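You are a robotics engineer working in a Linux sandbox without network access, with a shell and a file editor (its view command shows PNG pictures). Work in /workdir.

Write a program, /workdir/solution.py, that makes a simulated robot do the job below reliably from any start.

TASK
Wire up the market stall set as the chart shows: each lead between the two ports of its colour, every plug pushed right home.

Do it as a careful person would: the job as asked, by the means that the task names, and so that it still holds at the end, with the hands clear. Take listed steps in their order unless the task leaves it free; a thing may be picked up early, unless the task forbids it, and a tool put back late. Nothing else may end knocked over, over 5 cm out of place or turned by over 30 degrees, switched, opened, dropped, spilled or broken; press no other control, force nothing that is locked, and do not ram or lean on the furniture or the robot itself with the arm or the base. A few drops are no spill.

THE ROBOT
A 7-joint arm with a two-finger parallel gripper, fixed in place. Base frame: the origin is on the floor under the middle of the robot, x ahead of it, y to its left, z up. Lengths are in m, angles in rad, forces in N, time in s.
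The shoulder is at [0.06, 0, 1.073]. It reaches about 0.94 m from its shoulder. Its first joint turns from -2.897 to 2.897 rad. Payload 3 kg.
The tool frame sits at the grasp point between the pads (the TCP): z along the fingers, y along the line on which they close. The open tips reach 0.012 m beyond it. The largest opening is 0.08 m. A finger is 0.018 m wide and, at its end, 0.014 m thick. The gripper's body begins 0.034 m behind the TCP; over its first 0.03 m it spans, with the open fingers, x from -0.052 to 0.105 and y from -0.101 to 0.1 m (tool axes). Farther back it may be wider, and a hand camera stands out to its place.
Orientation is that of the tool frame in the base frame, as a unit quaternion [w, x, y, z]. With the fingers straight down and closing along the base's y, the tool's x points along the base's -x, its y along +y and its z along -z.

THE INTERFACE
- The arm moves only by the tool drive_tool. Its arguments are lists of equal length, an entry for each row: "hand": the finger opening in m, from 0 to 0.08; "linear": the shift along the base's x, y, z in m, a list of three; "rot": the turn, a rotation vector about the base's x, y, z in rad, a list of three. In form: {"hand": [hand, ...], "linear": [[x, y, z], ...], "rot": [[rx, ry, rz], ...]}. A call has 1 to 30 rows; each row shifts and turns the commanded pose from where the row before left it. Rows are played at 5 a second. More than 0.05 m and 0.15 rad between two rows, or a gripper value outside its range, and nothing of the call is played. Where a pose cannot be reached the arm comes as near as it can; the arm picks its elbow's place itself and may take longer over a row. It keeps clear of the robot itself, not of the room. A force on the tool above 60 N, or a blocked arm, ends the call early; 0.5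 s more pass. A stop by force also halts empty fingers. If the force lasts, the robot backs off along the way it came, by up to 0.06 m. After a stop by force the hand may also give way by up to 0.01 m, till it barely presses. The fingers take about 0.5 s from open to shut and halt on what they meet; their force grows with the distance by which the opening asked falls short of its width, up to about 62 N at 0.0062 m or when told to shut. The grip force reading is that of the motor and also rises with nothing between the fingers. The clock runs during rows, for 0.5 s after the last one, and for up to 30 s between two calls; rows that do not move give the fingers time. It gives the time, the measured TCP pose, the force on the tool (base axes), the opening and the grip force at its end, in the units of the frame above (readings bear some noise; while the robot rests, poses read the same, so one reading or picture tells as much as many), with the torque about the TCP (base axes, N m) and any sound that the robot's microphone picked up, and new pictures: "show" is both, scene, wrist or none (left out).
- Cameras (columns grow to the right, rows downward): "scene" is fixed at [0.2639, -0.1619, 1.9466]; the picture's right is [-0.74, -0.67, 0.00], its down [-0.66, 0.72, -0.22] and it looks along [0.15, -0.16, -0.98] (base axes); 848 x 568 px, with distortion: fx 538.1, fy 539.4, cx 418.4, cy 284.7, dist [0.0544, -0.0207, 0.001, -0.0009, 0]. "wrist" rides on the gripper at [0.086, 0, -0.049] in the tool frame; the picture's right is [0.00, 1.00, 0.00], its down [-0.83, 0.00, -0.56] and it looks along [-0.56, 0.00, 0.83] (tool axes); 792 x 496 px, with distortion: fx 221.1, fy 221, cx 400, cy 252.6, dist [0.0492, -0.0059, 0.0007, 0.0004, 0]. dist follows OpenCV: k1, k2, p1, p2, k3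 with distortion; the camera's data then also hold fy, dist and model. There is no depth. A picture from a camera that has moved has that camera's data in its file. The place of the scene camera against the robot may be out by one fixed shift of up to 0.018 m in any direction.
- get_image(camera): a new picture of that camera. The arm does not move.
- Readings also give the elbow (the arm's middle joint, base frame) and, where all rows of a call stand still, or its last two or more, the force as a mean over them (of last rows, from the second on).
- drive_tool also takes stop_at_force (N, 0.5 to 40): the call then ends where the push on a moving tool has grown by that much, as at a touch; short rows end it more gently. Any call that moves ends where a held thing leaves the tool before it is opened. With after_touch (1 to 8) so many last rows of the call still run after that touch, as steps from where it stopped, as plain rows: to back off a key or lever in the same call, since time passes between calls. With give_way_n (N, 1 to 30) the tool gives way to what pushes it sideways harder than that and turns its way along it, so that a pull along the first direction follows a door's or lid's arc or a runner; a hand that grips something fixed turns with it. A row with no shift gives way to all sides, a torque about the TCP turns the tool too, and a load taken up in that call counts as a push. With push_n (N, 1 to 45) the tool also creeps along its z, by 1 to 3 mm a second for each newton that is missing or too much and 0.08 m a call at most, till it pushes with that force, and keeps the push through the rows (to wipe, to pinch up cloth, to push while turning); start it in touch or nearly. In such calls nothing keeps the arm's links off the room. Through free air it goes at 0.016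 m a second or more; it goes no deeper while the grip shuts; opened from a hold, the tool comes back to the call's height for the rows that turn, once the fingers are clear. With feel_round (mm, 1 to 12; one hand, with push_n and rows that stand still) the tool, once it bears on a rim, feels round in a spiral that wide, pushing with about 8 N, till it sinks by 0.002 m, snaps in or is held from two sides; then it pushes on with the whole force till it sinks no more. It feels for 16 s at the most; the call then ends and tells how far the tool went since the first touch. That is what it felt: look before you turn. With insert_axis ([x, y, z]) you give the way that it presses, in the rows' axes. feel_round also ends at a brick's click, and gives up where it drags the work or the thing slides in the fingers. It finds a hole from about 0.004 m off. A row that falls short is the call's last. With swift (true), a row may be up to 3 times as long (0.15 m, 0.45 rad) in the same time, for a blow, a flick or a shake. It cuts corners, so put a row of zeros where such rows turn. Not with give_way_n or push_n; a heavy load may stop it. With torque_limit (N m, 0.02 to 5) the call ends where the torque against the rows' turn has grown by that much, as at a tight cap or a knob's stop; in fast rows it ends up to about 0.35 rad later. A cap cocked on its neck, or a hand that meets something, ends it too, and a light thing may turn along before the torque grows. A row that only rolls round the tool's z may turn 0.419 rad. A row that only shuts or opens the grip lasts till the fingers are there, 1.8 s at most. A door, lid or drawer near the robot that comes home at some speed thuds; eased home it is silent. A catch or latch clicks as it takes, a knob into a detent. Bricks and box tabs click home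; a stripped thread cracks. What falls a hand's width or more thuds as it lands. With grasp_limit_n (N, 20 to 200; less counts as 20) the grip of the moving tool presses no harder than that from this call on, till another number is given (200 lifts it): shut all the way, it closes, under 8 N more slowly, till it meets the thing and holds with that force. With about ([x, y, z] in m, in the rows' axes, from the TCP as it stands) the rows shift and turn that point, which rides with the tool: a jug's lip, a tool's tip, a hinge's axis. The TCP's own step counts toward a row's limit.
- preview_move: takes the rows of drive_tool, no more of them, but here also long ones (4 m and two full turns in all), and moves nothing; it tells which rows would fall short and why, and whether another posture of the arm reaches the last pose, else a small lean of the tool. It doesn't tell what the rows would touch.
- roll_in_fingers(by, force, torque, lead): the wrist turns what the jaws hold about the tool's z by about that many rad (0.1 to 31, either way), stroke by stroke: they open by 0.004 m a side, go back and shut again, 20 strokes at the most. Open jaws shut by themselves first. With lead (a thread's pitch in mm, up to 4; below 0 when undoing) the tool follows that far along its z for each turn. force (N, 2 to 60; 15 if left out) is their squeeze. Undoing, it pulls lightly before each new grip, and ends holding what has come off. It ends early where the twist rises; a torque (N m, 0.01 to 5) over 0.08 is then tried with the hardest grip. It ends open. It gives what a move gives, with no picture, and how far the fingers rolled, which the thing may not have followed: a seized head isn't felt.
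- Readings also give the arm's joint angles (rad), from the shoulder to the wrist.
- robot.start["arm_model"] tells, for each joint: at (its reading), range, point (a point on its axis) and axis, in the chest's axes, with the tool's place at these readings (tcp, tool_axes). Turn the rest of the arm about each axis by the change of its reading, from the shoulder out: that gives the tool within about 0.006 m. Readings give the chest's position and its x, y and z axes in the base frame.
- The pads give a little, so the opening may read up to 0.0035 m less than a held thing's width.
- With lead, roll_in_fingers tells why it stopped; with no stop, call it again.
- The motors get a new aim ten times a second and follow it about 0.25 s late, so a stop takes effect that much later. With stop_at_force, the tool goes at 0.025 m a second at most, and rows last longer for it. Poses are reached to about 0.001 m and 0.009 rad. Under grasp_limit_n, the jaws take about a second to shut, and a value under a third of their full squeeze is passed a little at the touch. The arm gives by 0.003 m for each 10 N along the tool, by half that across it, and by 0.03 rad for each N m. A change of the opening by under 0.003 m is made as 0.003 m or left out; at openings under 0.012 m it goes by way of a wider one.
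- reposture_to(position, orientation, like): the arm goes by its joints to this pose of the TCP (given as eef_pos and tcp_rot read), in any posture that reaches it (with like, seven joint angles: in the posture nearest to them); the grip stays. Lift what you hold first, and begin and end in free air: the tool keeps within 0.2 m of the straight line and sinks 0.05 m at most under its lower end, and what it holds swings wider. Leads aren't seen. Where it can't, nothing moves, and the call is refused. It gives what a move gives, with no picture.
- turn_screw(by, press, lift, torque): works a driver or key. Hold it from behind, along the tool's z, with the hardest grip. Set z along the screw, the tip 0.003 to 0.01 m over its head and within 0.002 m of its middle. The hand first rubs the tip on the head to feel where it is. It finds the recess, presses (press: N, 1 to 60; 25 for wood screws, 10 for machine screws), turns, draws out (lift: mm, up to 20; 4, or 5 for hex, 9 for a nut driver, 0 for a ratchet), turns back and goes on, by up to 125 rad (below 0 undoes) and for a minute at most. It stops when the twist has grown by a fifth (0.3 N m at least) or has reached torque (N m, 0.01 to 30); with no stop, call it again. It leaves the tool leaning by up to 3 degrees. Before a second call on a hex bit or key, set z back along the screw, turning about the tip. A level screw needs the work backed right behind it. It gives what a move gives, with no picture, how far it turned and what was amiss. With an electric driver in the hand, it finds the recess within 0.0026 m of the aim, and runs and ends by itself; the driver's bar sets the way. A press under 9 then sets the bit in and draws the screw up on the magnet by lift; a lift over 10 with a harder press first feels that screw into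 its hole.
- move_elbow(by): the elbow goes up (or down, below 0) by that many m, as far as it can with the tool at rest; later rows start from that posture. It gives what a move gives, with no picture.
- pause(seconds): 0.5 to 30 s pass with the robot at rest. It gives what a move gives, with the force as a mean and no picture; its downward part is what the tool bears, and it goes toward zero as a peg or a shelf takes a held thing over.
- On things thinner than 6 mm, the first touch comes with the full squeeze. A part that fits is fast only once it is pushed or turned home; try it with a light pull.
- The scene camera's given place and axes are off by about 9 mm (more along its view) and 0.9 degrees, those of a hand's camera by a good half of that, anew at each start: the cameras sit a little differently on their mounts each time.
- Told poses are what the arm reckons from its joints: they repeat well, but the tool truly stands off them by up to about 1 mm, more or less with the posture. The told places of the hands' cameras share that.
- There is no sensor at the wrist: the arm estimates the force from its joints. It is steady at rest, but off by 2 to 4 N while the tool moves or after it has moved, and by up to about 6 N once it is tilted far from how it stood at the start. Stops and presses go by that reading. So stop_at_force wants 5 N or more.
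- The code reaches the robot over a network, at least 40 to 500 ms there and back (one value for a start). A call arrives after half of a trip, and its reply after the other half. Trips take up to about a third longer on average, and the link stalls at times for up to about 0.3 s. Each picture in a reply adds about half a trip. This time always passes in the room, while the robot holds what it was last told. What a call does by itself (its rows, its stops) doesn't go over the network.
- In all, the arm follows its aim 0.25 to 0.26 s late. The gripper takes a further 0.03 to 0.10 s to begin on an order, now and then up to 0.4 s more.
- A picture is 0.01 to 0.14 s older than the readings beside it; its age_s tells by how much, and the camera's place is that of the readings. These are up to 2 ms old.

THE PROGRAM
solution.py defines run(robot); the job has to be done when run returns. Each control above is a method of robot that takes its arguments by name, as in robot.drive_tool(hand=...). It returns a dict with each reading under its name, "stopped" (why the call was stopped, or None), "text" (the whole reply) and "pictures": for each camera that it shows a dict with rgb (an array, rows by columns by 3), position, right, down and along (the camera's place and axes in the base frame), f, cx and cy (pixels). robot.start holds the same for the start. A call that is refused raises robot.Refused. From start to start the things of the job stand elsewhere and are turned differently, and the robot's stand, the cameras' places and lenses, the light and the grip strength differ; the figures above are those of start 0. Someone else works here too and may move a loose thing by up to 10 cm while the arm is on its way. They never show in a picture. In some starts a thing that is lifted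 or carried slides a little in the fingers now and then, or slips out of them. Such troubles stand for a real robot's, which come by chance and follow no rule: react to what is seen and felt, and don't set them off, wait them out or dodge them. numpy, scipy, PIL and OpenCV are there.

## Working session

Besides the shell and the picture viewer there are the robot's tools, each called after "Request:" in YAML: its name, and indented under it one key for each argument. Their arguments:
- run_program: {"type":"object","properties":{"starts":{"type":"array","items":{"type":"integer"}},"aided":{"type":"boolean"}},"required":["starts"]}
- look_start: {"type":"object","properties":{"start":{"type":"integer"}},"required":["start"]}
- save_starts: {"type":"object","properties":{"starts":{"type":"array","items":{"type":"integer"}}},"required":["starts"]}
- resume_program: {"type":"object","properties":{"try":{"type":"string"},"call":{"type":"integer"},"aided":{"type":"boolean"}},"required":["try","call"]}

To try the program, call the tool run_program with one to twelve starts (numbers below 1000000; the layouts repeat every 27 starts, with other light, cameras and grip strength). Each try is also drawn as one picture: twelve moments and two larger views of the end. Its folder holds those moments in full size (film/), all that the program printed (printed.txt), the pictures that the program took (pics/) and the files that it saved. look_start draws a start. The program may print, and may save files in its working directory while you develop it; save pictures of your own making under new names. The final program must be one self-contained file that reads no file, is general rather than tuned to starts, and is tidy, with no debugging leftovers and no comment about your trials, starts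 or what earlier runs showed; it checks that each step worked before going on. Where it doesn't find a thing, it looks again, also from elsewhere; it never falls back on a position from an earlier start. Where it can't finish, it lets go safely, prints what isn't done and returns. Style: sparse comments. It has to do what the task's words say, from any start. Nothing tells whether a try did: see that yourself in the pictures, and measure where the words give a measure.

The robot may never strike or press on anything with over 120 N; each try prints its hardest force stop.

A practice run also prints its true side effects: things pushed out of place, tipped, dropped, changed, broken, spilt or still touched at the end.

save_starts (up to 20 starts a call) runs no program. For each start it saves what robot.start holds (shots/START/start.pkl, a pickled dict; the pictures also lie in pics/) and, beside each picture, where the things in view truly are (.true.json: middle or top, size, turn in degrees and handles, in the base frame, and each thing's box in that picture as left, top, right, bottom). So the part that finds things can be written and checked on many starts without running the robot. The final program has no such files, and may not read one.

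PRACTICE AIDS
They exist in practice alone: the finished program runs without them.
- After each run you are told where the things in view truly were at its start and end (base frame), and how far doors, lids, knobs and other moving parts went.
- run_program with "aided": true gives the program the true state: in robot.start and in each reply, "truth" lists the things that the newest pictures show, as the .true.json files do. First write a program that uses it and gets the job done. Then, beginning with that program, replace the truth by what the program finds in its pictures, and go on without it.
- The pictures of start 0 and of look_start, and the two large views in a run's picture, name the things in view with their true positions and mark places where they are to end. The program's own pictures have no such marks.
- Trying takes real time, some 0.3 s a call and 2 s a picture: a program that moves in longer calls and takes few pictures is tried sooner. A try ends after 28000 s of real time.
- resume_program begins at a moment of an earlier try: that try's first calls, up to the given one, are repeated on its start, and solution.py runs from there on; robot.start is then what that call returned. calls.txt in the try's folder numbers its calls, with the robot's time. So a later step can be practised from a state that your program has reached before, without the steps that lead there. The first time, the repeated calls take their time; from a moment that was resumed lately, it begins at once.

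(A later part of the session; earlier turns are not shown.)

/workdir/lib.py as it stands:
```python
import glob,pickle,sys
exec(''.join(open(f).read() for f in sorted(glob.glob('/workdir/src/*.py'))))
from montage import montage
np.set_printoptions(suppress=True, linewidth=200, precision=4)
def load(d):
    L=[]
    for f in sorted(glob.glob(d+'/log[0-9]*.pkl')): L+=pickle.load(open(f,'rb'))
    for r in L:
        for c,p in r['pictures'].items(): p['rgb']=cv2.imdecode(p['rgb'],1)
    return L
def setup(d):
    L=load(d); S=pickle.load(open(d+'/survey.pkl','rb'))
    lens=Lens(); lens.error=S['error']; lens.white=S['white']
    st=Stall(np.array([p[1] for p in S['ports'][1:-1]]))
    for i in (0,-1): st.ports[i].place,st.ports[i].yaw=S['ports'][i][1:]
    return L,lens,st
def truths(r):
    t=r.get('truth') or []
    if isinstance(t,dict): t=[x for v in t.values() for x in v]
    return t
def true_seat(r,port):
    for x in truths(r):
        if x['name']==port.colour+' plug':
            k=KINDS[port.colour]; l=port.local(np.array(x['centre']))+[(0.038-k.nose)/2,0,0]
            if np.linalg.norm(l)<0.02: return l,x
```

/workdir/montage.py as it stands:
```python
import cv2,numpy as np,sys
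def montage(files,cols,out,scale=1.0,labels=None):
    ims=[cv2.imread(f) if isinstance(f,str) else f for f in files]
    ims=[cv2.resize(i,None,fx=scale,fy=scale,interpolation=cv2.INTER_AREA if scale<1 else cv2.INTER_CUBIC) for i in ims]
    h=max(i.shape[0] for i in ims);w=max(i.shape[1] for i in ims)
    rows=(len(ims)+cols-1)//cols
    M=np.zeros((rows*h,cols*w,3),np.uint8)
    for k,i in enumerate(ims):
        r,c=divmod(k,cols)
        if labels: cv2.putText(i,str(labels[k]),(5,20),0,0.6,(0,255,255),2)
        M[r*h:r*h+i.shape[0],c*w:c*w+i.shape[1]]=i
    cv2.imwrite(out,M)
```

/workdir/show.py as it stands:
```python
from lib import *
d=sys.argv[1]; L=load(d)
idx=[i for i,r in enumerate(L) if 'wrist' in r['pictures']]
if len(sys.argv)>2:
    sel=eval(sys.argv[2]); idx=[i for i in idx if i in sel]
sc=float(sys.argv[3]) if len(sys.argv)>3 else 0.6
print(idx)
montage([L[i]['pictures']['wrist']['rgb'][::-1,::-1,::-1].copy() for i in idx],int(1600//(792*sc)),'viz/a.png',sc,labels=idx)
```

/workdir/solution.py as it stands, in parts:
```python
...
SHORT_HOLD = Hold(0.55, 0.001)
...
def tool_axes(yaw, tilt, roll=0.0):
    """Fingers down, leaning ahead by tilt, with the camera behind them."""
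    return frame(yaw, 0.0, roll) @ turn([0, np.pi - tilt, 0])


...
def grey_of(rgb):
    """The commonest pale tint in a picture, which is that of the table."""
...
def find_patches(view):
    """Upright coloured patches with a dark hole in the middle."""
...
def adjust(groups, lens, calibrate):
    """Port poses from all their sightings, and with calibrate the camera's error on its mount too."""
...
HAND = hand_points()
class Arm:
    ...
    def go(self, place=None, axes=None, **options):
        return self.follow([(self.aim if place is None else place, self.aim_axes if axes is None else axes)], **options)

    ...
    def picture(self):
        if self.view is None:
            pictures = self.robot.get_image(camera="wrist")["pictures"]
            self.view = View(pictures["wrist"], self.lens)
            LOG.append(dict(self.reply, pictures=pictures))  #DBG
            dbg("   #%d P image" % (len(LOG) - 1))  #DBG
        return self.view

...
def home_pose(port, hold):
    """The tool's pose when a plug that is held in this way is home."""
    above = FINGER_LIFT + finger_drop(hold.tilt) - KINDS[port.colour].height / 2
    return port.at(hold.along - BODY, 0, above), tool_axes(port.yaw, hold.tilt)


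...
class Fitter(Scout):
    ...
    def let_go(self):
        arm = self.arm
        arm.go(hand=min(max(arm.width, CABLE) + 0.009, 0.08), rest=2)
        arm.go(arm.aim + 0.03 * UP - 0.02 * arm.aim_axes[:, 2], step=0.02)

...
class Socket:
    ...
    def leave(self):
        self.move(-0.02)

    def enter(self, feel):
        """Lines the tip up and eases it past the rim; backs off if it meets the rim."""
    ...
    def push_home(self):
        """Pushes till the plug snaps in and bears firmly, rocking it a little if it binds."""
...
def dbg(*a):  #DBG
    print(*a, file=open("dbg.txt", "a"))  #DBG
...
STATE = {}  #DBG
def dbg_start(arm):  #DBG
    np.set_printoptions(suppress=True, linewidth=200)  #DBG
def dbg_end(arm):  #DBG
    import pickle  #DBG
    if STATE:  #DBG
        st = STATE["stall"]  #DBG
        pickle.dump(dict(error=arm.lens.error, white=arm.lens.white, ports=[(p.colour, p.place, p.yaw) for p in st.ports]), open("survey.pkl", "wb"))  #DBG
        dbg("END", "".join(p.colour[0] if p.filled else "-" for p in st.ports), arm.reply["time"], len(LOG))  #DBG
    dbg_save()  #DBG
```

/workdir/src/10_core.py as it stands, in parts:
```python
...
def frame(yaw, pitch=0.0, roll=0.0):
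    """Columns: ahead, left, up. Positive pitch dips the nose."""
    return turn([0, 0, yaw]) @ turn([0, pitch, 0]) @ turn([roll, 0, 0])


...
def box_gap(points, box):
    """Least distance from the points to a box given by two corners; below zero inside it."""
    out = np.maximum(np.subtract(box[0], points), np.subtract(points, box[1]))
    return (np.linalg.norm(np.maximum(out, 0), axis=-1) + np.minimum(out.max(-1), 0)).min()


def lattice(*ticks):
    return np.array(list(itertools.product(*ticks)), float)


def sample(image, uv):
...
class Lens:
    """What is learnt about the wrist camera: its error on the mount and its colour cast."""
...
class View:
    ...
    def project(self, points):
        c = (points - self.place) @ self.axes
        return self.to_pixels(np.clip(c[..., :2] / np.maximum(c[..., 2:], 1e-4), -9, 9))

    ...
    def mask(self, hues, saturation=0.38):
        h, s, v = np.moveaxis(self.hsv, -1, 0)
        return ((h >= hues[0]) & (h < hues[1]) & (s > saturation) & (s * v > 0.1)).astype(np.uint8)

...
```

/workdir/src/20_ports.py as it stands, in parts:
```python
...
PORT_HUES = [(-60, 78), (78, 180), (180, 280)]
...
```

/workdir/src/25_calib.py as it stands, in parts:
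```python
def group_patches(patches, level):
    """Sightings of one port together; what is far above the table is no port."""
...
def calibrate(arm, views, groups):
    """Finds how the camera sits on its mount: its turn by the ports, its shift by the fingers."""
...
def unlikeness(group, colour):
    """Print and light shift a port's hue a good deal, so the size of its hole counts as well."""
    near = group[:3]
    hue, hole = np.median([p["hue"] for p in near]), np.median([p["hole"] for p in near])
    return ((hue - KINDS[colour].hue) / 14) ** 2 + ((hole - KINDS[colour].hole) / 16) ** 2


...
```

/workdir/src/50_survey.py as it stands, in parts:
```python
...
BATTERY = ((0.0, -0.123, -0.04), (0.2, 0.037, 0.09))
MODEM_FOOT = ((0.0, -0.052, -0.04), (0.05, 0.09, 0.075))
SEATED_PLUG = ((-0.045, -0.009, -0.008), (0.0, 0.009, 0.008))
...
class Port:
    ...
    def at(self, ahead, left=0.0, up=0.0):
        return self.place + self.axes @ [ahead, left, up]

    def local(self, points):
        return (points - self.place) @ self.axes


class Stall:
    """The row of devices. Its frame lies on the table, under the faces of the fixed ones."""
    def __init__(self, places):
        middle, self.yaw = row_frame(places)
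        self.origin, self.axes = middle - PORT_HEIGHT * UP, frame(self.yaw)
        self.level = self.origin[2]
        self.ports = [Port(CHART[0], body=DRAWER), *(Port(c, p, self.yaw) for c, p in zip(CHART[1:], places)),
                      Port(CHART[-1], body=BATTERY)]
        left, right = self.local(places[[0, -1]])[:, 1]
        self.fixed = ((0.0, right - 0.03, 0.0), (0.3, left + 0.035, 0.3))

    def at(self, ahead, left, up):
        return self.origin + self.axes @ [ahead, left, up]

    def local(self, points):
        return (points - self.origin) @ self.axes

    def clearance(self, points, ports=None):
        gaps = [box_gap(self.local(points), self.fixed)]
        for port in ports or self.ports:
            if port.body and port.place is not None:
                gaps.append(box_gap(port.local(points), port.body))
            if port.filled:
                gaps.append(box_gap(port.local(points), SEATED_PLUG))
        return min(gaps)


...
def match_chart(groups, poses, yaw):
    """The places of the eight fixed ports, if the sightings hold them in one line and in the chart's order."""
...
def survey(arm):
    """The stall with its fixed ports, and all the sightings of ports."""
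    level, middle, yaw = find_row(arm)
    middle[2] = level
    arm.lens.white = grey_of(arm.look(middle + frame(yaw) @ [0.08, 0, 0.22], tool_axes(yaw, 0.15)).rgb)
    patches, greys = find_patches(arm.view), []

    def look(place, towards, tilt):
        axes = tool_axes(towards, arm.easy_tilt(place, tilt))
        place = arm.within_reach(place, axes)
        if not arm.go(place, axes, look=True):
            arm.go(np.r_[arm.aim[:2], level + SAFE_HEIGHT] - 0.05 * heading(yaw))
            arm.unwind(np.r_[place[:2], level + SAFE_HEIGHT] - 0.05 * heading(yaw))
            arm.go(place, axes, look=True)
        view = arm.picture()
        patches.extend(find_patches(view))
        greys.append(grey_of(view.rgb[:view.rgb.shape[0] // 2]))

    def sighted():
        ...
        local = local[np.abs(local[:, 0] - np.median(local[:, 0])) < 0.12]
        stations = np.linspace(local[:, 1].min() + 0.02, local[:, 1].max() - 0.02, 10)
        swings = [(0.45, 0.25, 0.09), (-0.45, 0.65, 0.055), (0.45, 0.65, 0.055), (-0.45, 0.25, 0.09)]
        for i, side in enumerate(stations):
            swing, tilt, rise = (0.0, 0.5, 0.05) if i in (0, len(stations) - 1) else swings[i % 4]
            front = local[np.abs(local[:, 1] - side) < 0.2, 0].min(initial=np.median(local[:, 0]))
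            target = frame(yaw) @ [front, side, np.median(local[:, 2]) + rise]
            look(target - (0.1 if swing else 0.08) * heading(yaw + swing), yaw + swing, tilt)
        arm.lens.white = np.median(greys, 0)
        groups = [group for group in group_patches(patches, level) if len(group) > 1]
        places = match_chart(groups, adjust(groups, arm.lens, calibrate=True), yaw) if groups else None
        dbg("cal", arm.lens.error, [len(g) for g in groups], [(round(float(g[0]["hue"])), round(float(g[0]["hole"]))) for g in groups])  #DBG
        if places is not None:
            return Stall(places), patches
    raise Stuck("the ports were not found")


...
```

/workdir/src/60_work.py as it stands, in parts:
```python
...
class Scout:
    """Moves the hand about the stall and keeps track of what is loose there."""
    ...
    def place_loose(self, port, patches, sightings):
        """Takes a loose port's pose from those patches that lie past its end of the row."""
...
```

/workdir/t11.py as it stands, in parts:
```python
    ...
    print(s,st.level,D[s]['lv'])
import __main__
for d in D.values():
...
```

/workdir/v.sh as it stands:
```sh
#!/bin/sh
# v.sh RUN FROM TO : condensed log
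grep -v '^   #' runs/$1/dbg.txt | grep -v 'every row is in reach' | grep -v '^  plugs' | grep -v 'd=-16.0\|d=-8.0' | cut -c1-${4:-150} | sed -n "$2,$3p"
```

```bash
cd /workdir && python - <<'E'
p='src/50_survey.py'; s=open(p).read()
s=s.replace("patches, greys = find_patches(arm.view), []","patches, views = find_patches(arm.view), []")
s=s.replace("""        view = arm.picture()
        patches.extend(find_patches(view))
        greys.append(grey_of(view.rgb[:view.rgb.shape[0] // 2]))
""","""        views.append(arm.picture())
        patches.extend(find_patches(views[-1]))
""")
s=s.replace("np.median(greys, 0)","np.median([grey_of(view.rgb[:len(view.rgb) // 2]) for view in views], 0)")
s=s.replace("match_chart(groups, adjust(groups, arm.lens, calibrate=True), yaw) if groups else None","match_chart(groups, adjust(groups, arm.lens), yaw) if calibrate(arm, views, groups) else None")
open(p,'w').write(s)
E
cat > mkexp.py <<'E'
# mkexp.py RUNDIR EXPFILE : solution.py = src + survey literal + experiment
import sys,pickle,glob,numpy as np
S=pickle.load(open(sys.argv[1]+'/survey.pkl','rb'))
src=''.join(open(f).read() for f in sorted(glob.glob('src/*.py')))
src+='''
def resumed(robot):
    arm=Arm(robot); dbg_start(arm)
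    arm.lens.error=np.array(%r); arm.lens.white=np.array(%r)
    P=%r
    stall=Stall(np.array([p[0] for p in P[1:-1]]))
    for i in (0,-1): stall.ports[i].place,stall.ports[i].yaw=np.array(P[i][0]),P[i][1]
    STATE.update(stall=stall,arm=arm)
    if robot.start["grip_force"]>10: arm.hand=0.0
    return arm,stall
'''%(S['error'].tolist(),S['white'].tolist(),[(p[1].tolist(),float(p[2])) for p in S['ports']])
open('solution.py','w').write(src+open(sys.argv[2]).read())
E
cat > exp5.py <<'E'
def run(robot):
    arm,stall=resumed(robot); f=Fitter(arm,stall)
    try:
        tilt=SHORT_HOLD.tilt
        for k,roll in ((9,0.6),(8,-0.5),(9,0.35)):
            port=stall.ports[k]
            place,axes=home_pose(port,SHORT_HOLD)
            tip=(port.at(0.010,0.0005,0.0006)-place)@axes
            class S(Socket):
                def pose(self,depth,yaw=0.0,pitch=0.0):
                    axes=tool_axes(self.mouth.yaw+yaw,self.tilt-pitch,roll)
                    return self.mouth.at(*(self.trim+[depth,0,0]))-axes@self.held_tip,axes
            arm.go(place-0.05*port.axes[:,0],axes,step=0.015)
            s=S(f,port,port.place,tip,tilt)
            p,a=s.pose(-0.03)
            dbg('roll',roll,'lowest',(p+HAND@a.T)[:,2].min()-stall.level)
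            arm.go(p,a,swing=0.07,stop_at_force=15)
            dbg(arm.reply['joint angles'])
            if s.enter(False): dbg('home',s.push_home())
            arm.look(arm.place)
            if roll!=0.35: s.leave()
        f.let_go(); arm.look()
    finally: dbg_end(arm)
E
python mkexp.py runs/018_start23 exp5.py
```

```text
(no output)
```

Request:
resume_program:
  try: "018_start23"
  call: 193

```text
start 23: the program ran to its end; ended at 395 s after 43 calls; force stops 0; side effects: none; picture: runs/020_start23/film.png
truly, at the start (base frame, m): orange lead middle [0.484, 0.441, 0.734]; orange plug middle [0.611, 0.454, 0.74], turned -104.0 degrees; orange plug middle [0.59, 0.37, 0.74], turned -104.0 degrees; blue lead middle [0.531, 0.223, 0.735]; blue plug middle [0.649, 0.267, 0.737], turned -90.0 degrees; blue plug middle [0.65, 0.181, 0.737], turned -90.0 degrees; green lead middle [0.503, 0.058, 0.735]; green plug middle [0.596, 0.132, 0.737], turned -74.0 degrees; green plug middle [0.637, 0.053, 0.737], turned -79.0 degrees; yellow lead middle [0.49, 0.021, 0.737]; yellow plug middle [0.611, -0.02, 0.74], turned -128.0 degrees; yellow plug middle [0.557, -0.087, 0.74], turned -127.0 degrees; red lead middle [0.39, -0.216, 0.735]; red plug middle [0.493, -0.143, 0.738], turned -75.0 degrees; red plug middle [0.515, -0.226, 0.738], turned -75.0 degrees; battery pack middle [0.674, -0.416, 0.816], turned -111.0 degrees
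truly, at the end (base frame, m): orange lead middle [0.484, 0.441, 0.734]; orange plug middle [0.611, 0.454, 0.74], turned -104.0 degrees; orange plug middle [0.59, 0.37, 0.74], turned -104.0 degrees; blue lead middle [0.625, 0.233, 0.752]; blue plug middle [0.751, 0.265, 0.772], turned -103.0 degrees; blue plug middle [0.725, 0.154, 0.772], turned -103.0 degrees; green lead middle [0.582, 0.034, 0.751]; green plug middle [0.711, 0.095, 0.772], turned -103.0 degrees; green plug middle [0.669, -0.081, 0.772], turned -103.0 degrees; yellow lead middle [0.567, -0.05, 0.751]; yellow plug middle [0.699, 0.036, 0.772], turned -103.0 degrees; yellow plug middle [0.647, -0.183, 0.772], turned -104.0 degrees; red lead middle [0.435, -0.265, 0.742]; red plug middle [0.497, -0.141, 0.738], turned -58.0 degrees; red plug middle [0.581, -0.338, 0.772], turned -111.0 degrees; battery pack middle [0.674, -0.416, 0.816], turned -111.0 degrees
```

```bash
cd /workdir && ./v.sh 020_start23 1 60; grep 'stopped\|reach' runs/020_start23/dbg.txt | cut -c1-200; python show.py runs/020_start23 "range(1,99)" 0.5
```

```text
roll 0.6 lowest 0.01265003462263481
[0.042, 0.796, -0.806, 2.147, 1.868, 1.126, -1.524]
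      d=-3.0 [-3.   0.2 -0. ] -2.0 
      d=2.0 [ 2.   0.5 -0.3] 1.8 
      d=3.8 [ 2.9 -0.1 -0.3] 1.6 
      d=5.6 [ 4.5 -0.3  0.5] 1.8 
      d=8.5 [ 6.8 -0.4  0.6] 5.8 
      d=11.0 [ 9.5 -0.6  0.6] 8.0 snap
      d=13.5 [10.9 -0.2  0.4] 10.2 
home True
      d=-20.0 [-19.8  -0.    0.2] 1.1 pop
roll -0.5 lowest 0.023217132658025608
[0.77, 1.119, -0.908, 2.063, 2.332, 0.141, -1.861]
      d=-3.0 [-3.1 -0.1 -0.7] -0.2 
      d=2.0 [2.3 0.1 0.6] 0.9 
      d=3.8 [ 3.8 -0.1  0.3] 2.2 
      d=5.6 [5.3 0.  0.2] 2.1 
      d=8.5 [7.2 0.  0. ] 5.7 
      d=11.0 [ 9.4 -0.3  0. ] 6.4 snap
      d=13.5 [11.  -0.   0.2] 9.6 
      d=16.0 [11.1  0.   0.2] 13.8 
home True
      d=-20.0 [-19.7   0.2   0.1] -0.7 pop
roll 0.35 lowest 0.03634085234207962
[0.19, 0.785, -0.843, 2.183, 1.937, 0.873, -1.613]
      d=-3.0 [-3.   0.2 -0.2] -1.2 
      d=2.0 [ 1.8 -0.3  0.2] -0.1 
      d=3.8 [ 3.5 -0.5  0.3] 1.9 
      d=5.6 [ 4.9 -0.1  0.5] 2.5 
      d=8.5 [ 7.3 -0.2  0.3] 5.1 
      d=11.0 [ 9.  -0.1  0.5] 6.5 
      d=13.5 [10.9 -0.2  0.4] 9.8 snap
      d=16.0 [10.9 -0.2  0.4] 15.6 
home True
END ---------- 394.4 44
[12, 26, 40, 43]
```

View /workdir/viz/a.png

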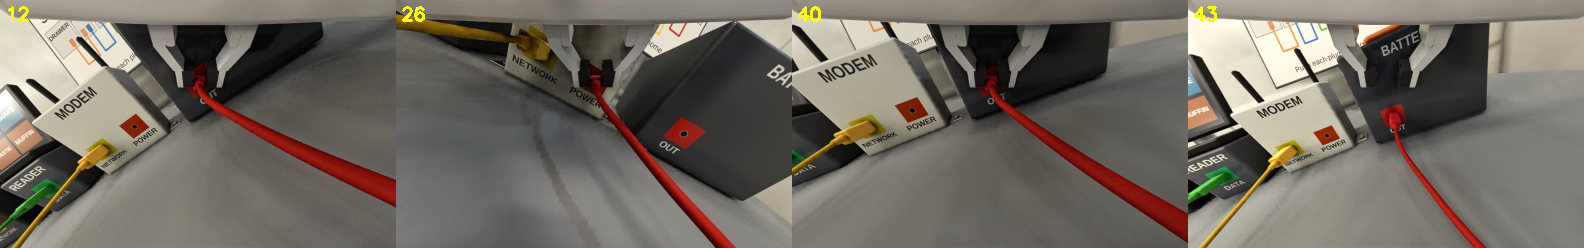

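```bash
cd /workdir && cat >> lib.py <<'E'
def draw_box(im,v,port,box,k,col=(255,0,255)):
    C=lattice(*zip(*box))
    for a,b in itertools.combinations(C,2):
        if (a!=b).sum()==1:
            P=port.place+np.linspace(a,b,12)@port.axes.T
            cv2.polylines(im,[np.int32(((v.project(P)+0.5)*k-0.5)*16)],False,col,1,cv2.LINE_AA,4)
E
cat > t14.py <<'E'
from lib import *
L,lens,st=setup('runs/019_start0')
ims=[]
m=st.ports[-2]
for i,sl in ((339,np.s_[230:496,250:560]),(15,np.s_[130:320,340:560])):
    v=View(L[i]['pictures']['wrist'],lens); k=2.6 if i>100 else 3.64
    im=cv2.resize(v.rgb,None,fx=k,fy=k,interpolation=cv2.INTER_CUBIC)
    draw_box(im,v,m,((0,-0.03,-0.04),(0.05,0.09,0.075)),k)
    for y in (-0.01,0.07): draw_box(im,v,m,((0.035,y-0.004,0.075),(0.043,y+0.004,0.135)),k,(0,255,255))
    im=im[int(sl[0].start*k):int(sl[0].start*k)+690,int(sl[1].start*k):int(sl[1].stop*k)]
    ims.append(im[::-1,::-1,::-1])
cv2.imwrite('viz/a.png',np.hstack(ims))
E
python t14.py
```

```text
(no output)
```

View /workdir/viz/a.png

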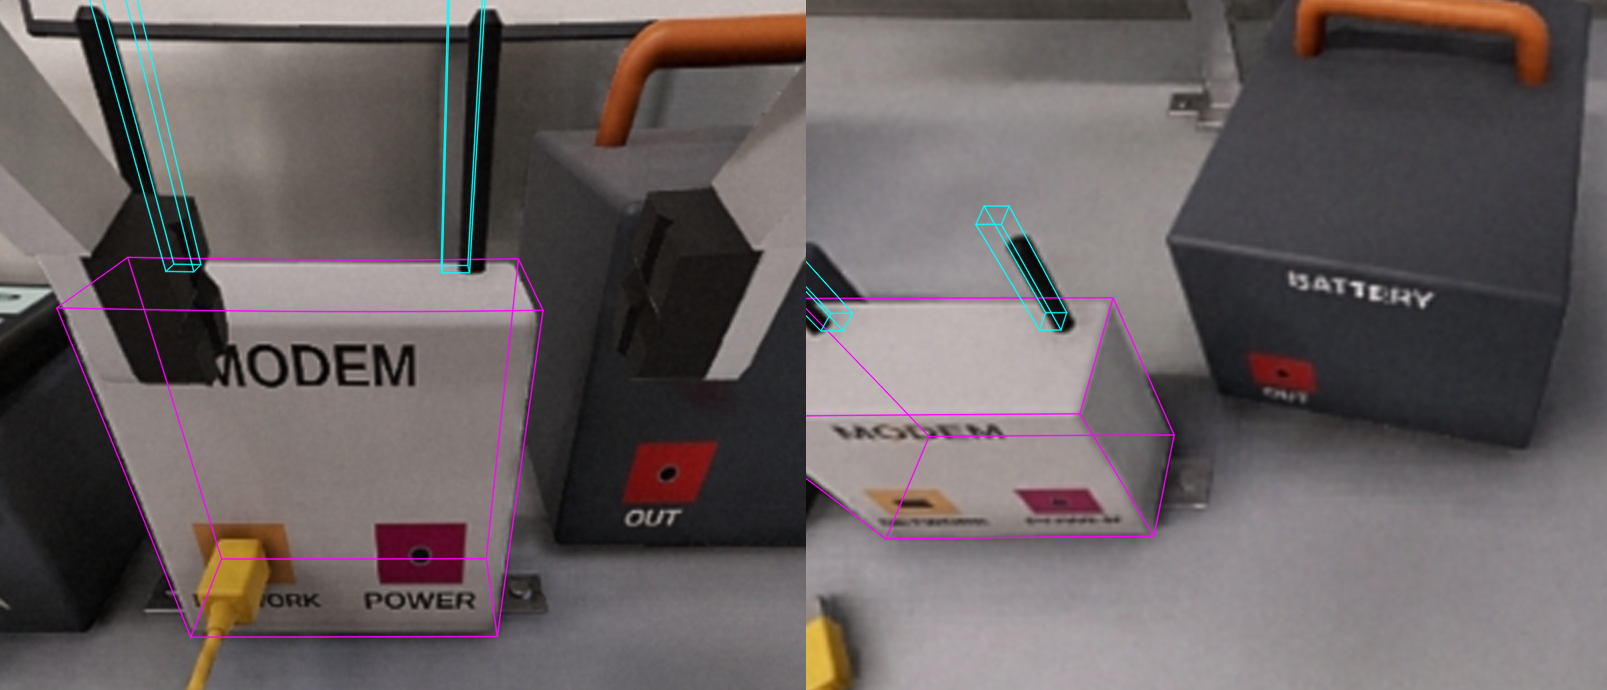

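```bash
cd /workdir && python - <<'E'
p='src/50_survey.py'; s=open(p).read()
s=s.replace("MODEM_FOOT =","MODEM = ((0.0, -0.03, -0.04), (0.05, 0.09, 0.073))\nAERIALS = ((0.034, -0.019, 0.07), (0.042, 0.079, 0.126))\nMODEM_FOOT =")
s=s.replace("self.fixed = ((0.0, right - 0.03, 0.0)","self.fixed = ((0.0, right + 0.09, 0.0)")
s=s.replace("        gaps = [box_gap(self.local(points), self.fixed)]\n","        gaps = [box_gap(self.local(points), self.fixed)]\n        gaps += [box_gap(self.ports[-2].local(points), box) for box in (MODEM, AERIALS)]\n")
open(p,'w').write(s)
E
cat > layouts.py <<'E'
from lib import *
import json,types
def things(s):
    T={}
    for f in glob.glob('shots/%d/pics/*.true.json'%s)+glob.glob('shots/%d/pics/*.true.json'%(s+27)):
        t=json.load(open(f)); t=t if isinstance(t,list) else t.get('things',t)
        for x in t:
            T.setdefault(x['name'],[])
            if all(np.linalg.norm(np.subtract(x['centre'],y['centre'])[:2])>0.02 for y in T[x['name']]): T[x['name']].append(x)
    return T
if __name__=='__main__':
    L,lens,st=setup('runs/019_start0')
    T={x['name']:x for r in L[:15] for x in truths(r)}
    for n,p in (('stall till',st.ports[4]),('stall cash drawer',st.ports[0])): print(n,T[n],p.local(np.array(T[n]['centre'])),np.degrees(p.yaw))
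    print([round(st.ports[4].local(p.place)[1],4) for p in st.ports[1:-1]])
    print([ (s,[k[6:10] for k in things(s) if 'plug' not in k and 'lead' not in k]) for s in range(27)])
E
python layouts.py; ls runs | tr '\n' ' ' | cut -c1-900; ls viz
```

```text
stall till {'name': 'stall till', 'centre': [0.665, -0.372, 0.873], 'size': [0.24, 0.181, 0.258], 'yaw': -139.0, 'tilt': 0, 'foot_top_z': [0.744, 1.001]} [ 0.0914 -0.0012  0.0892] -48.913243330384674
stall cash drawer {'name': 'stall cash drawer', 'centre': [1.005, -0.099, 0.791], 'size': [0.22, 0.28, 0.095], 'yaw': -127.0, 'tilt': 0, 'foot_top_z': [0.744, 0.839]} [0.1405 0.0395 0.0074] -36.74709846558587
[np.float64(0.2349), np.float64(0.1748), np.float64(0.06), np.float64(0.0), np.float64(-0.0599), np.float64(-0.1799), np.float64(-0.2848), np.float64(-0.3448)]
[(0, ['till']), (1, ['till']), (2, ['till']), (3, []), (4, ['y pa']), (5, []), (6, ['till']), (7, []), (8, []), (9, ['till']), (10, []), (11, ['till']), (12, []), (13, ['y pa']), (14, ['till']), (15, ['y pa']), (16, []), (17, []), (18, []), (19, []), (20, []), (21, ['till']), (22, ['till']), (23, ['y pa']), (24, []), (25, []), (26, [])]
002_start1 004_start23 005_start0 005_start14 005_start23 006_start0 006_start14 006_start23 007_start23 008_start11 009_start1 009_start10 009_start12 009_start13 009_start2 009_start3 009_start4 009_start5 009_start6 009_start7 009_start8 009_start9 010_start14 010_start15 010_start16 010_start17 010_start18 010_start19 010_start20 010_start21 010_start22 010_start24 010_start25 010_start26 011_start7 012_start7 013_start7 014_start10 015_start23 016_start23 017_start23 018_start23 019_start0 019_start10 019_start17 019_start2 019_start4 019_start7 020_start23 
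a.png
b.png
cal.pkl
sc0.png
sc1.png
sc2.png
wr0.png
wr1.png
wr2.png
```

```bash
cd /workdir && cat > t15.py <<'E'
from layouts import *
import os
out={}
def pose(r):
    w,x,y,z=r['tcp_rot']; return np.array(r['eef_pos']),Rotation.from_quat([x,y,z,w]).as_matrix()
for s in range(27):
    d=[d for d in ['runs/009_start%d'%s,'runs/010_start%d'%s,'runs/019_start%d'%s,'runs/018_start%d'%s] if os.path.exists(d)][0]
    L=pickle.load(open(d+'/log00.pkl','rb'))[:15]
    for r in L:
        for c,p in r['pictures'].items(): p['rgb']=cv2.imdecode(p['rgb'],1)
    lens=Lens(); L=[r for r in L if 'wrist' in r['pictures']]
    views=[View(r['pictures']['wrist'],lens) for r in L[2:]]
    lens.white=grey_of(views[0].rgb)
    T={}
    for f in glob.glob('shots/%d/pics/*scene.true.json'%s):
        for x in json.load(open(f)): T.setdefault(x['name'],[]).append(x)
    level=T['green plug'][0]['foot_top_z'][0]
    patches=[p for v in views for p in find_patches(v)]
    groups=[g for g in group_patches(patches,level) if len(g)>1]
    p,A=pose(L[-1])
    ok=calibrate(types.SimpleNamespace(place=p,axes=A,lens=lens),views,groups)
    P=adjust(groups,lens)
    st=Stall(match_chart(groups,P,np.median(P[:,3])))
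    sc=Scout(types.SimpleNamespace(lens=lens),st)
    for i in (0,-1): sc.place_loose(st.ports[i],patches,1)
    out[s]=dict(ports=[(p.place,p.yaw) for p in st.ports],T=T)
    print(s,ok,np.round(adjust.free*1e3,1),'dz %.1f'%((st.level-level)*1e3),*['%s %.0f'%(np.round(st.ports[j].local(st.ports[i].place)[:2]*1e3),np.degrees(st.ports[i].yaw-st.yaw)) if st.ports[i].place is not None else None for i,j in ((0,1),(-1,-2))])
pickle.dump(out,open('viz/layouts.pkl','wb'))
E
python t15.py; rm -f dbg.txt
```

```text
Traceback (most recent call last):
  File "/workdir/t15.py", line 16, in <module>
    for x in json.load(open(f)): T.setdefault(x['name'],[]).append(x)
                                              ~^^^^^^^^
TypeError: string indices must be integers, not 'str'
```

```bash
cd /workdir && sed -i "s/for x in json.load(open(f)): T/for x in json.load(open(f))['things']: T/" t15.py && python t15.py; rm -f dbg.txt
```

```text
0 True [ 0.4 -0.2 -0.3] dz -0.3 [-20. 131.] 13 [ 61. -87.] -11Traceback (most recent call last):
  File "/workdir/t15.py", line 23, in <module>
    st=Stall(match_chart(groups,P,np.median(P[:,3])))
  File "<string>", line 754, in __init__
  File "<string>", line 386, in row_frame
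AttributeError: 'NoneType' object has no attribute 'mean'
```

```bash
cd /workdir && python - <<'E'
s=open('t15.py').read()
s=s.replace("L=pickle.load(open(d+'/log00.pkl','rb'))[:15]","L=list(itertools.takewhile(lambda r:r['gripper_width']>0.078,[r for f in sorted(glob.glob(d+'/log0[0-3].pkl')) for r in pickle.load(open(f,'rb'))]))[:20]")
s=s.replace("    st=Stall(match_chart(groups,P,np.median(P[:,3])))","    m=match_chart(groups,P,np.median(P[:,3]))\n    if m is None: print(s,'FAIL',ok,len(views),len(groups)); continue\n    st=Stall(m)")
open('t15.py','w').write(s)
E
python t15.py; rm -f dbg.txt
```

```text
0 True [ 0.7 -0.3 -0.4] dz -0.3 [-20. 131.] 13 [ 61. -87.] -11
1 FAIL True 18 10
2 True [0.5 0.  0.1] dz 0.8 [-40. 137.] 4 [ 56. -68.] -15
3 True [ 0.5  0.2 -0.1] dz 0.3 None [-16. -93.] -4
4 True [0.6 0.3 0.2] dz -0.3 [ 29. 140.] 9 None
5 True [ 0.3  0.2 -0.6] dz -0.5 None [ 55. -72.] -18
6 True [ 0.1  0.  -0.4] dz 0.0 [ 27. 129.] 0 [  21. -112.] -6
7 True [ 0.6 -0.   0. ] dz 0.5 [-46. 122.] 4 None
8 True [ 0.2 -0.2 -0.3] dz 0.5 [  5. 138.] -5 [ 83. -44.] -22
9 FAIL True 18 10
10 True [ 0.3 -0.3 -0.8] dz -0.1 [ 22. 131.] 10 [-58. -89.] -0Traceback (most recent call last):
  File "/workdir/t15.py", line 7, in <module>
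    d=[d for d in ['runs/009_start%d'%s,'runs/010_start%d'%s,'runs/019_start%d'%s,'runs/018_start%d'%s] if os.path.exists(d)][0]
      ~~~~~~~~~~~~~~~~~~~~~~~~~~~~~~~~~~~~~~~~~~~~~~~~~~~~~~~~~~~~~~~~~~~~~~~~~~~~~~~~~~~~~~~~~~~~~~~~~~~~~~~~~~~~~~~~~~~~~~~^^^
IndexError: list index out of range
```

```bash
cd /workdir && python - <<'E'
s=open('t15.py').read()
s=s.replace("'runs/018_start%d'%s]","'runs/018_start%d'%s,'runs/008_start%d'%s]")
s=s.replace("len(groups)); continue","len(groups),[(round(float(g[0]['hue'])),round(float(g[0]['hole'])),len(g)) for g in groups],np.round(P[:,:3]@frame(np.median(P[:,3])),3).tolist()); continue")
s=s.replace("lens.white=grey_of(views[0].rgb)","lens.white=np.median([grey_of(v.rgb[:248]) for v in views],0)")
open('t15.py','w').write(s)
E
python t15.py; rm -f dbg.txt
```

```text
0 True [ 0.7 -0.3 -0.4] dz -0.3 [-20. 131.] 13 [ 61. -87.] -11
1 FAIL True 18 10 [(21, 137, 6), (112, 98, 13), (-6, 44, 5), (216, 103, 11), (41, 133, 10), (-3, 55, 8), (105, 96, 10), (40, 145, 10), (4, 129, 8), (210, 104, 8)] [[0.618, 0.625, 0.782], [0.617, 0.268, 0.783], [0.627, -0.181, 0.783], [0.621, 0.328, 0.782], [0.613, 0.208, 0.783], [0.629, -0.082, 0.783], [0.629, 0.083, 0.783], [0.629, -0.022, 0.783], [0.627, 0.498, 0.782], [0.627, 0.438, 0.782]]
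2 True [0.5 0.  0.1] dz 0.8 [-40. 137.] 4 [ 56. -68.] -15
3 True [ 0.5  0.2 -0.1] dz 0.3 None [-16. -93.] -4
4 True [0.6 0.3 0.2] dz -0.3 [ 28. 140.] 9 None
5 True [ 0.3  0.2 -0.6] dz -0.5 None [ 55. -72.] -18
6 True [ 0.1  0.  -0.4] dz 0.0 [ 27. 129.] 0 [  21. -112.] -6
7 True [ 0.6 -0.   0. ] dz 0.5 [-46. 122.] 4 None
8 True [ 0.2 -0.2 -0.3] dz 0.5 [  5. 138.] -5 [ 83. -44.] -22
9 FAIL True 18 10 [(2, 47, 5), (-9, 50, 7), (37, 147, 10), (115, 101, 13), (135, 104, 11), (211, 106, 9), (43, 147, 10), (217, 99, 11), (20, 145, 6), (5, 149, 8)] [[0.663, -0.276, 0.787], [0.66, -0.174, 0.787], [0.66, -0.114, 0.787], [0.68, 0.172, 0.787], [0.66, -0.009, 0.787], [0.661, 0.346, 0.787], [0.674, 0.112, 0.787], [0.686, 0.232, 0.787], [0.639, 0.546, 0.786], [0.661, 0.406, 0.787]]
10 True [ 0.3 -0.3 -0.8] dz -0.1 [ 22. 131.] 10 [-58. -89.] -0
11 True [0.3 0.  0.4] dz 0.2 [ 11. 137.] 6 [  12. -111.] 0
12 True [ 0.2 -0.1  0.2] dz 0.4 [-39. 128.] -2 [  14. -100.] 11
13 FAIL True 18 10 [(45, 145, 12), (0, 52, 5), (119, 94, 9), (221, 96, 9), (-5, 52, 8), (3, 143, 8), (40, 147, 10), (207, 110, 8), (116, 100, 11), (25, 140, 4)] [[0.637, 0.198, 0.788], [0.63, -0.201, 0.789], [0.639, 0.258, 0.789], [0.642, 0.318, 0.788], [0.648, -0.088, 0.788], [0.649, 0.493, 0.788], [0.648, -0.028, 0.789], [0.649, 0.433, 0.788], [0.648, 0.077, 0.789], [0.644, 0.635, 0.788]]
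14 True [ 0.2 -0.1 -0.5] dz -0.2 [-38. 123.] 0 [ 19. -92.] 10
15 True [-0.   0.1 -0.1] dz -0.4 None [ -16. -106.] 1
16 FAIL True 18 10 [(118, 102, 13), (19, 146, 7), (-4, 50, 7), (219, 99, 11), (37, 147, 10), (44, 148, 11), (-10, 50, 7), (129, 103, 12), (225, 111, 9), (25, 148, 8)] [[0.767, 0.17, 0.787], [0.758, 0.536, 0.787], [0.785, -0.282, 0.787], [0.769, 0.23, 0.787], [0.777, -0.114, 0.787], [0.766, 0.11, 0.787], [0.776, -0.174, 0.787], [0.776, -0.009, 0.787], [0.777, 0.346, 0.787], [0.777, 0.406, 0.787]]
17 True [ 0.1 -0.2 -0. ] dz 0.2 None [  29. -109.] -11
18 True [ 0.1  0.1 -0.1] dz -0.6 [  8. 133.] -4 [  10. -113.] 7
19 FAIL True 18 10 [(43, 146, 11), (113, 96, 10), (216, 98, 8), (20, 134, 6), (21, 153, 7), (38, 145, 10), (-11, 49, 7), (114, 96, 11), (220, 108, 9), (1, 46, 5)] [[0.618, 0.176, 0.79], [0.621, 0.236, 0.79], [0.625, 0.296, 0.79], [0.626, 0.611, 0.79], [0.631, 0.469, 0.79], [0.641, -0.052, 0.79], [0.642, -0.112, 0.79], [0.639, 0.053, 0.79], [0.632, 0.408, 0.79], [0.698, -0.206, 0.79]]
20 True [ 0.  -0.1 -0.1] dz 0.1 None [   8. -103.] 7
21 True [ 0.3 -0.3  0.2] dz 0.8 None [-12. -93.] -16
22 True [ 0.3 -0.1 -0.1] dz 0.2 [ 23. 124.] 5 [ 49. -95.] -23
23 True [0.4 0.3 0.4] dz 0.4 [-19. 144.] 9 [ -27. -108.] -8
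24 True [ 0.4  0.2 -0.2] dz -0.0 [-16. 143.] 1 None
25 True [0.4 0.  0.2] dz 0.6 [-27. 129.] 10 [  34. -109.] 11
26 True [ 0.3 -0.3  0.1] dz 0.6 [-12. 125.] 3 [ 55. -87.] -3
```

```bash
cd /workdir && cat > t16.py <<'E'
from lib import *
ims=[]
for d,idx,k in (('019_start4',range(16,22),-1),('019_start2',range(18,24),0)):
    L=pickle.load(open('runs/%s/log00.pkl'%d,'rb')); S=pickle.load(open('runs/%s/survey.pkl'%d,'rb'))
    lens=Lens(); lens.error=S['error']; lens.white=S['white']
    for i in idx:
        p=L[i]['pictures']['wrist']; p['rgb']=cv2.imdecode(p['rgb'],1)
        v=View(p,lens); c=v.project(S['ports'][k][1])
        im=cv2.getRectSubPix(v.rgb,(86,70),tuple(c))
        m=cv2.getRectSubPix(v.mask(PORT_HUES[0])*255,(86,70),tuple(c))
        ims.append(cv2.resize(np.vstack([im[::-1,::-1,::-1],cv2.cvtColor(m[::-1,::-1].copy(),cv2.COLOR_GRAY2BGR)]),None,fx=3,fy=3,interpolation=cv2.INTER_CUBIC))
        print(d,i,[round(float(q['hue'])) for q in find_patches(v) if np.linalg.norm(q['quad'].mean(0)-c)<25],sample(v.hsv,c+[0,10]))
cv2.imwrite('viz/a.png',np.vstack([np.hstack(ims[:6]),np.hstack(ims[6:])]))
E
python t16.py
```

```text
019_start4 16 [1] [1.1323 0.8637 0.4429]
019_start4 17 [1] [1.6267 0.8971 0.4495]
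019_start4 18 [1] [1.0924 0.851  0.4522]
019_start4 19 [1] [1.0938 0.8558 0.5206]
019_start4 20 [1] [0.9404 0.8771 0.4692]
019_start4 21 [1] [1.0235 0.8684 0.4713]
019_start2 18 [] [15.3004  0.7771  0.8351]
019_start2 19 [] [15.6557  0.8001  0.8197]
019_start2 20 [17] [16.7583  0.7516  0.8104]
019_start2 21 [] [17.1069  0.7643  0.8931]
019_start2 22 [] [15.3215  0.7996  0.7748]
019_start2 23 [16] [16.6797  0.8157  0.8814]
```

View /workdir/viz/a.png

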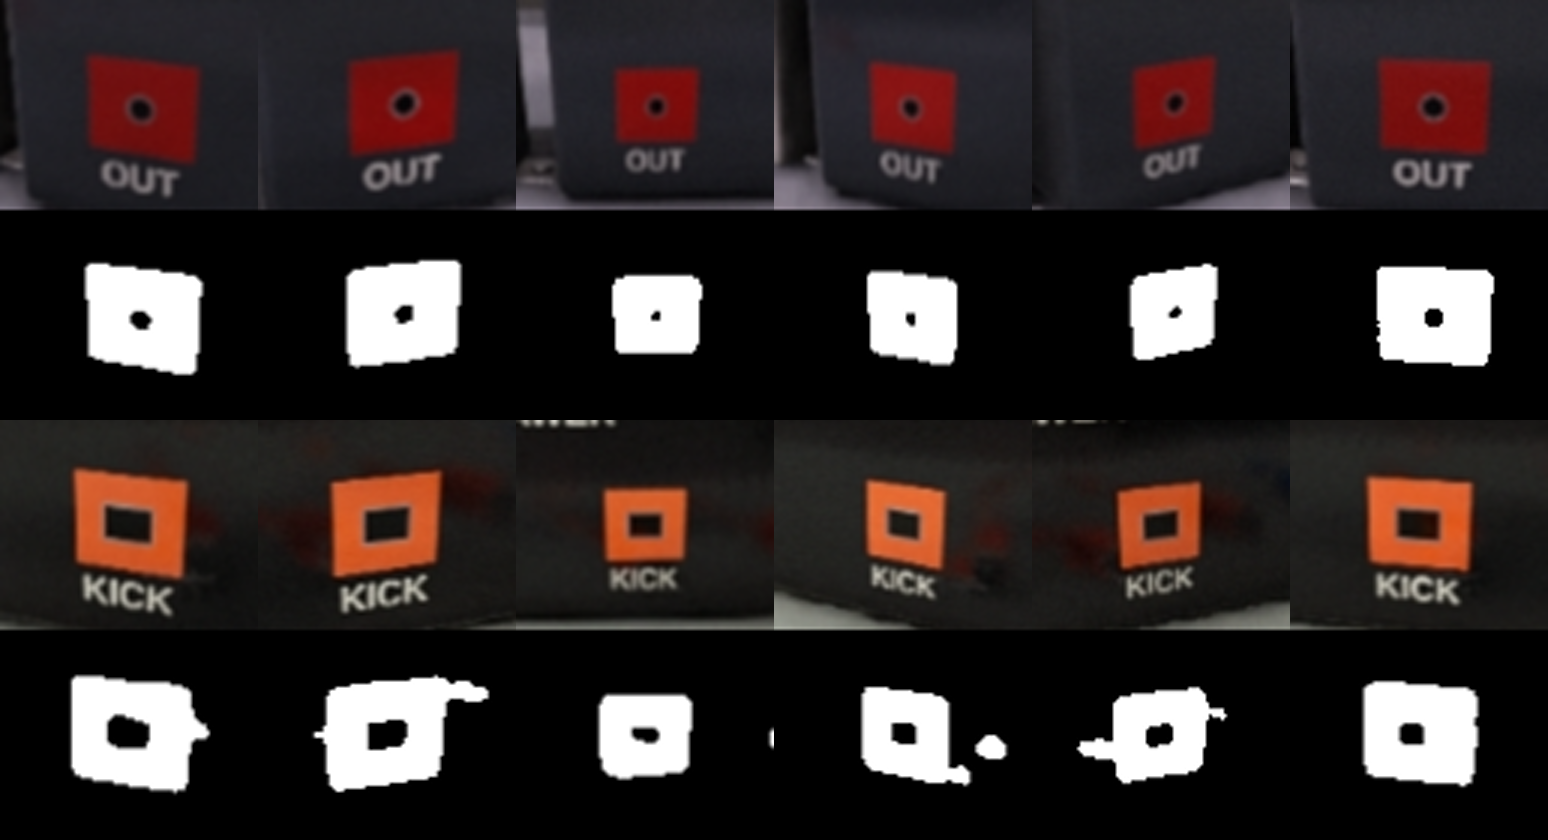

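```bash
cd /workdir && cat > t17.py <<'E'
from lib import *
L,lens,st=setup('runs/019_start4')
P=[p for i in range(16,22) for p in find_patches(View(L[i]['pictures']['wrist'],lens))]
for g in group_patches(P,st.level):
    print(len(g),[np.round(st.ports[-2].local(p['pose'][:3])*1e3) for p in g][:4],unlikeness(g,'red'),[round(float(p['hole'])) for p in g], np.round(st.ports[-2].local(adjust([g],lens)[0,:3])*1e3,1))
print([x for x in truths(L[16]) if 'batt' in x['name']],st.level)
E
python t17.py; python show.py runs/019_start4 "[15,18]" 1
```

```text
6 [array([-2., -1.,  1.]), array([-2.,  0.,  1.]), array([-2., -1.,  1.]), array([-2., -1.,  1.])] 0.009982767 [47, 48, 46, 46, 45, 47] [-0.4  0.2  0. ]
5 [array([ 2., 98., -1.]), array([ 3., 98., -1.]), array([  4., 101.,  -2.]), array([  2., 102.,  -2.])] 0.6168255 [50, 54, 52, 45, 32] [-0.6 97.7  0. ]
4 [array([  1., 159.,  -0.]), array([  1., 158.,  -0.]), array([  3., 162.,  -1.]), array([  0., 159.,  -1.])] 33.399315 [130, 147, 124, 104] [ -0.5 157.6   0.1]
2 [array([ -5., 255.,   1.]), array([ -5., 258.,   1.])] 99.34055 [77, 73] [ -0.6 262.8  -0.3]
1 [array([-10., 367.,   2.])] 22.621143 [102] [ -6.2 373.8   1.2]
[{'name': 'battery pack', 'centre': [0.749, -0.321, 0.827], 'size': [0.16, 0.2, 0.167], 'yaw': -86.0, 'tilt': 0, 'foot_top_z': [0.744, 0.911]}] 0.7441753921699706
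[15, 18]
```

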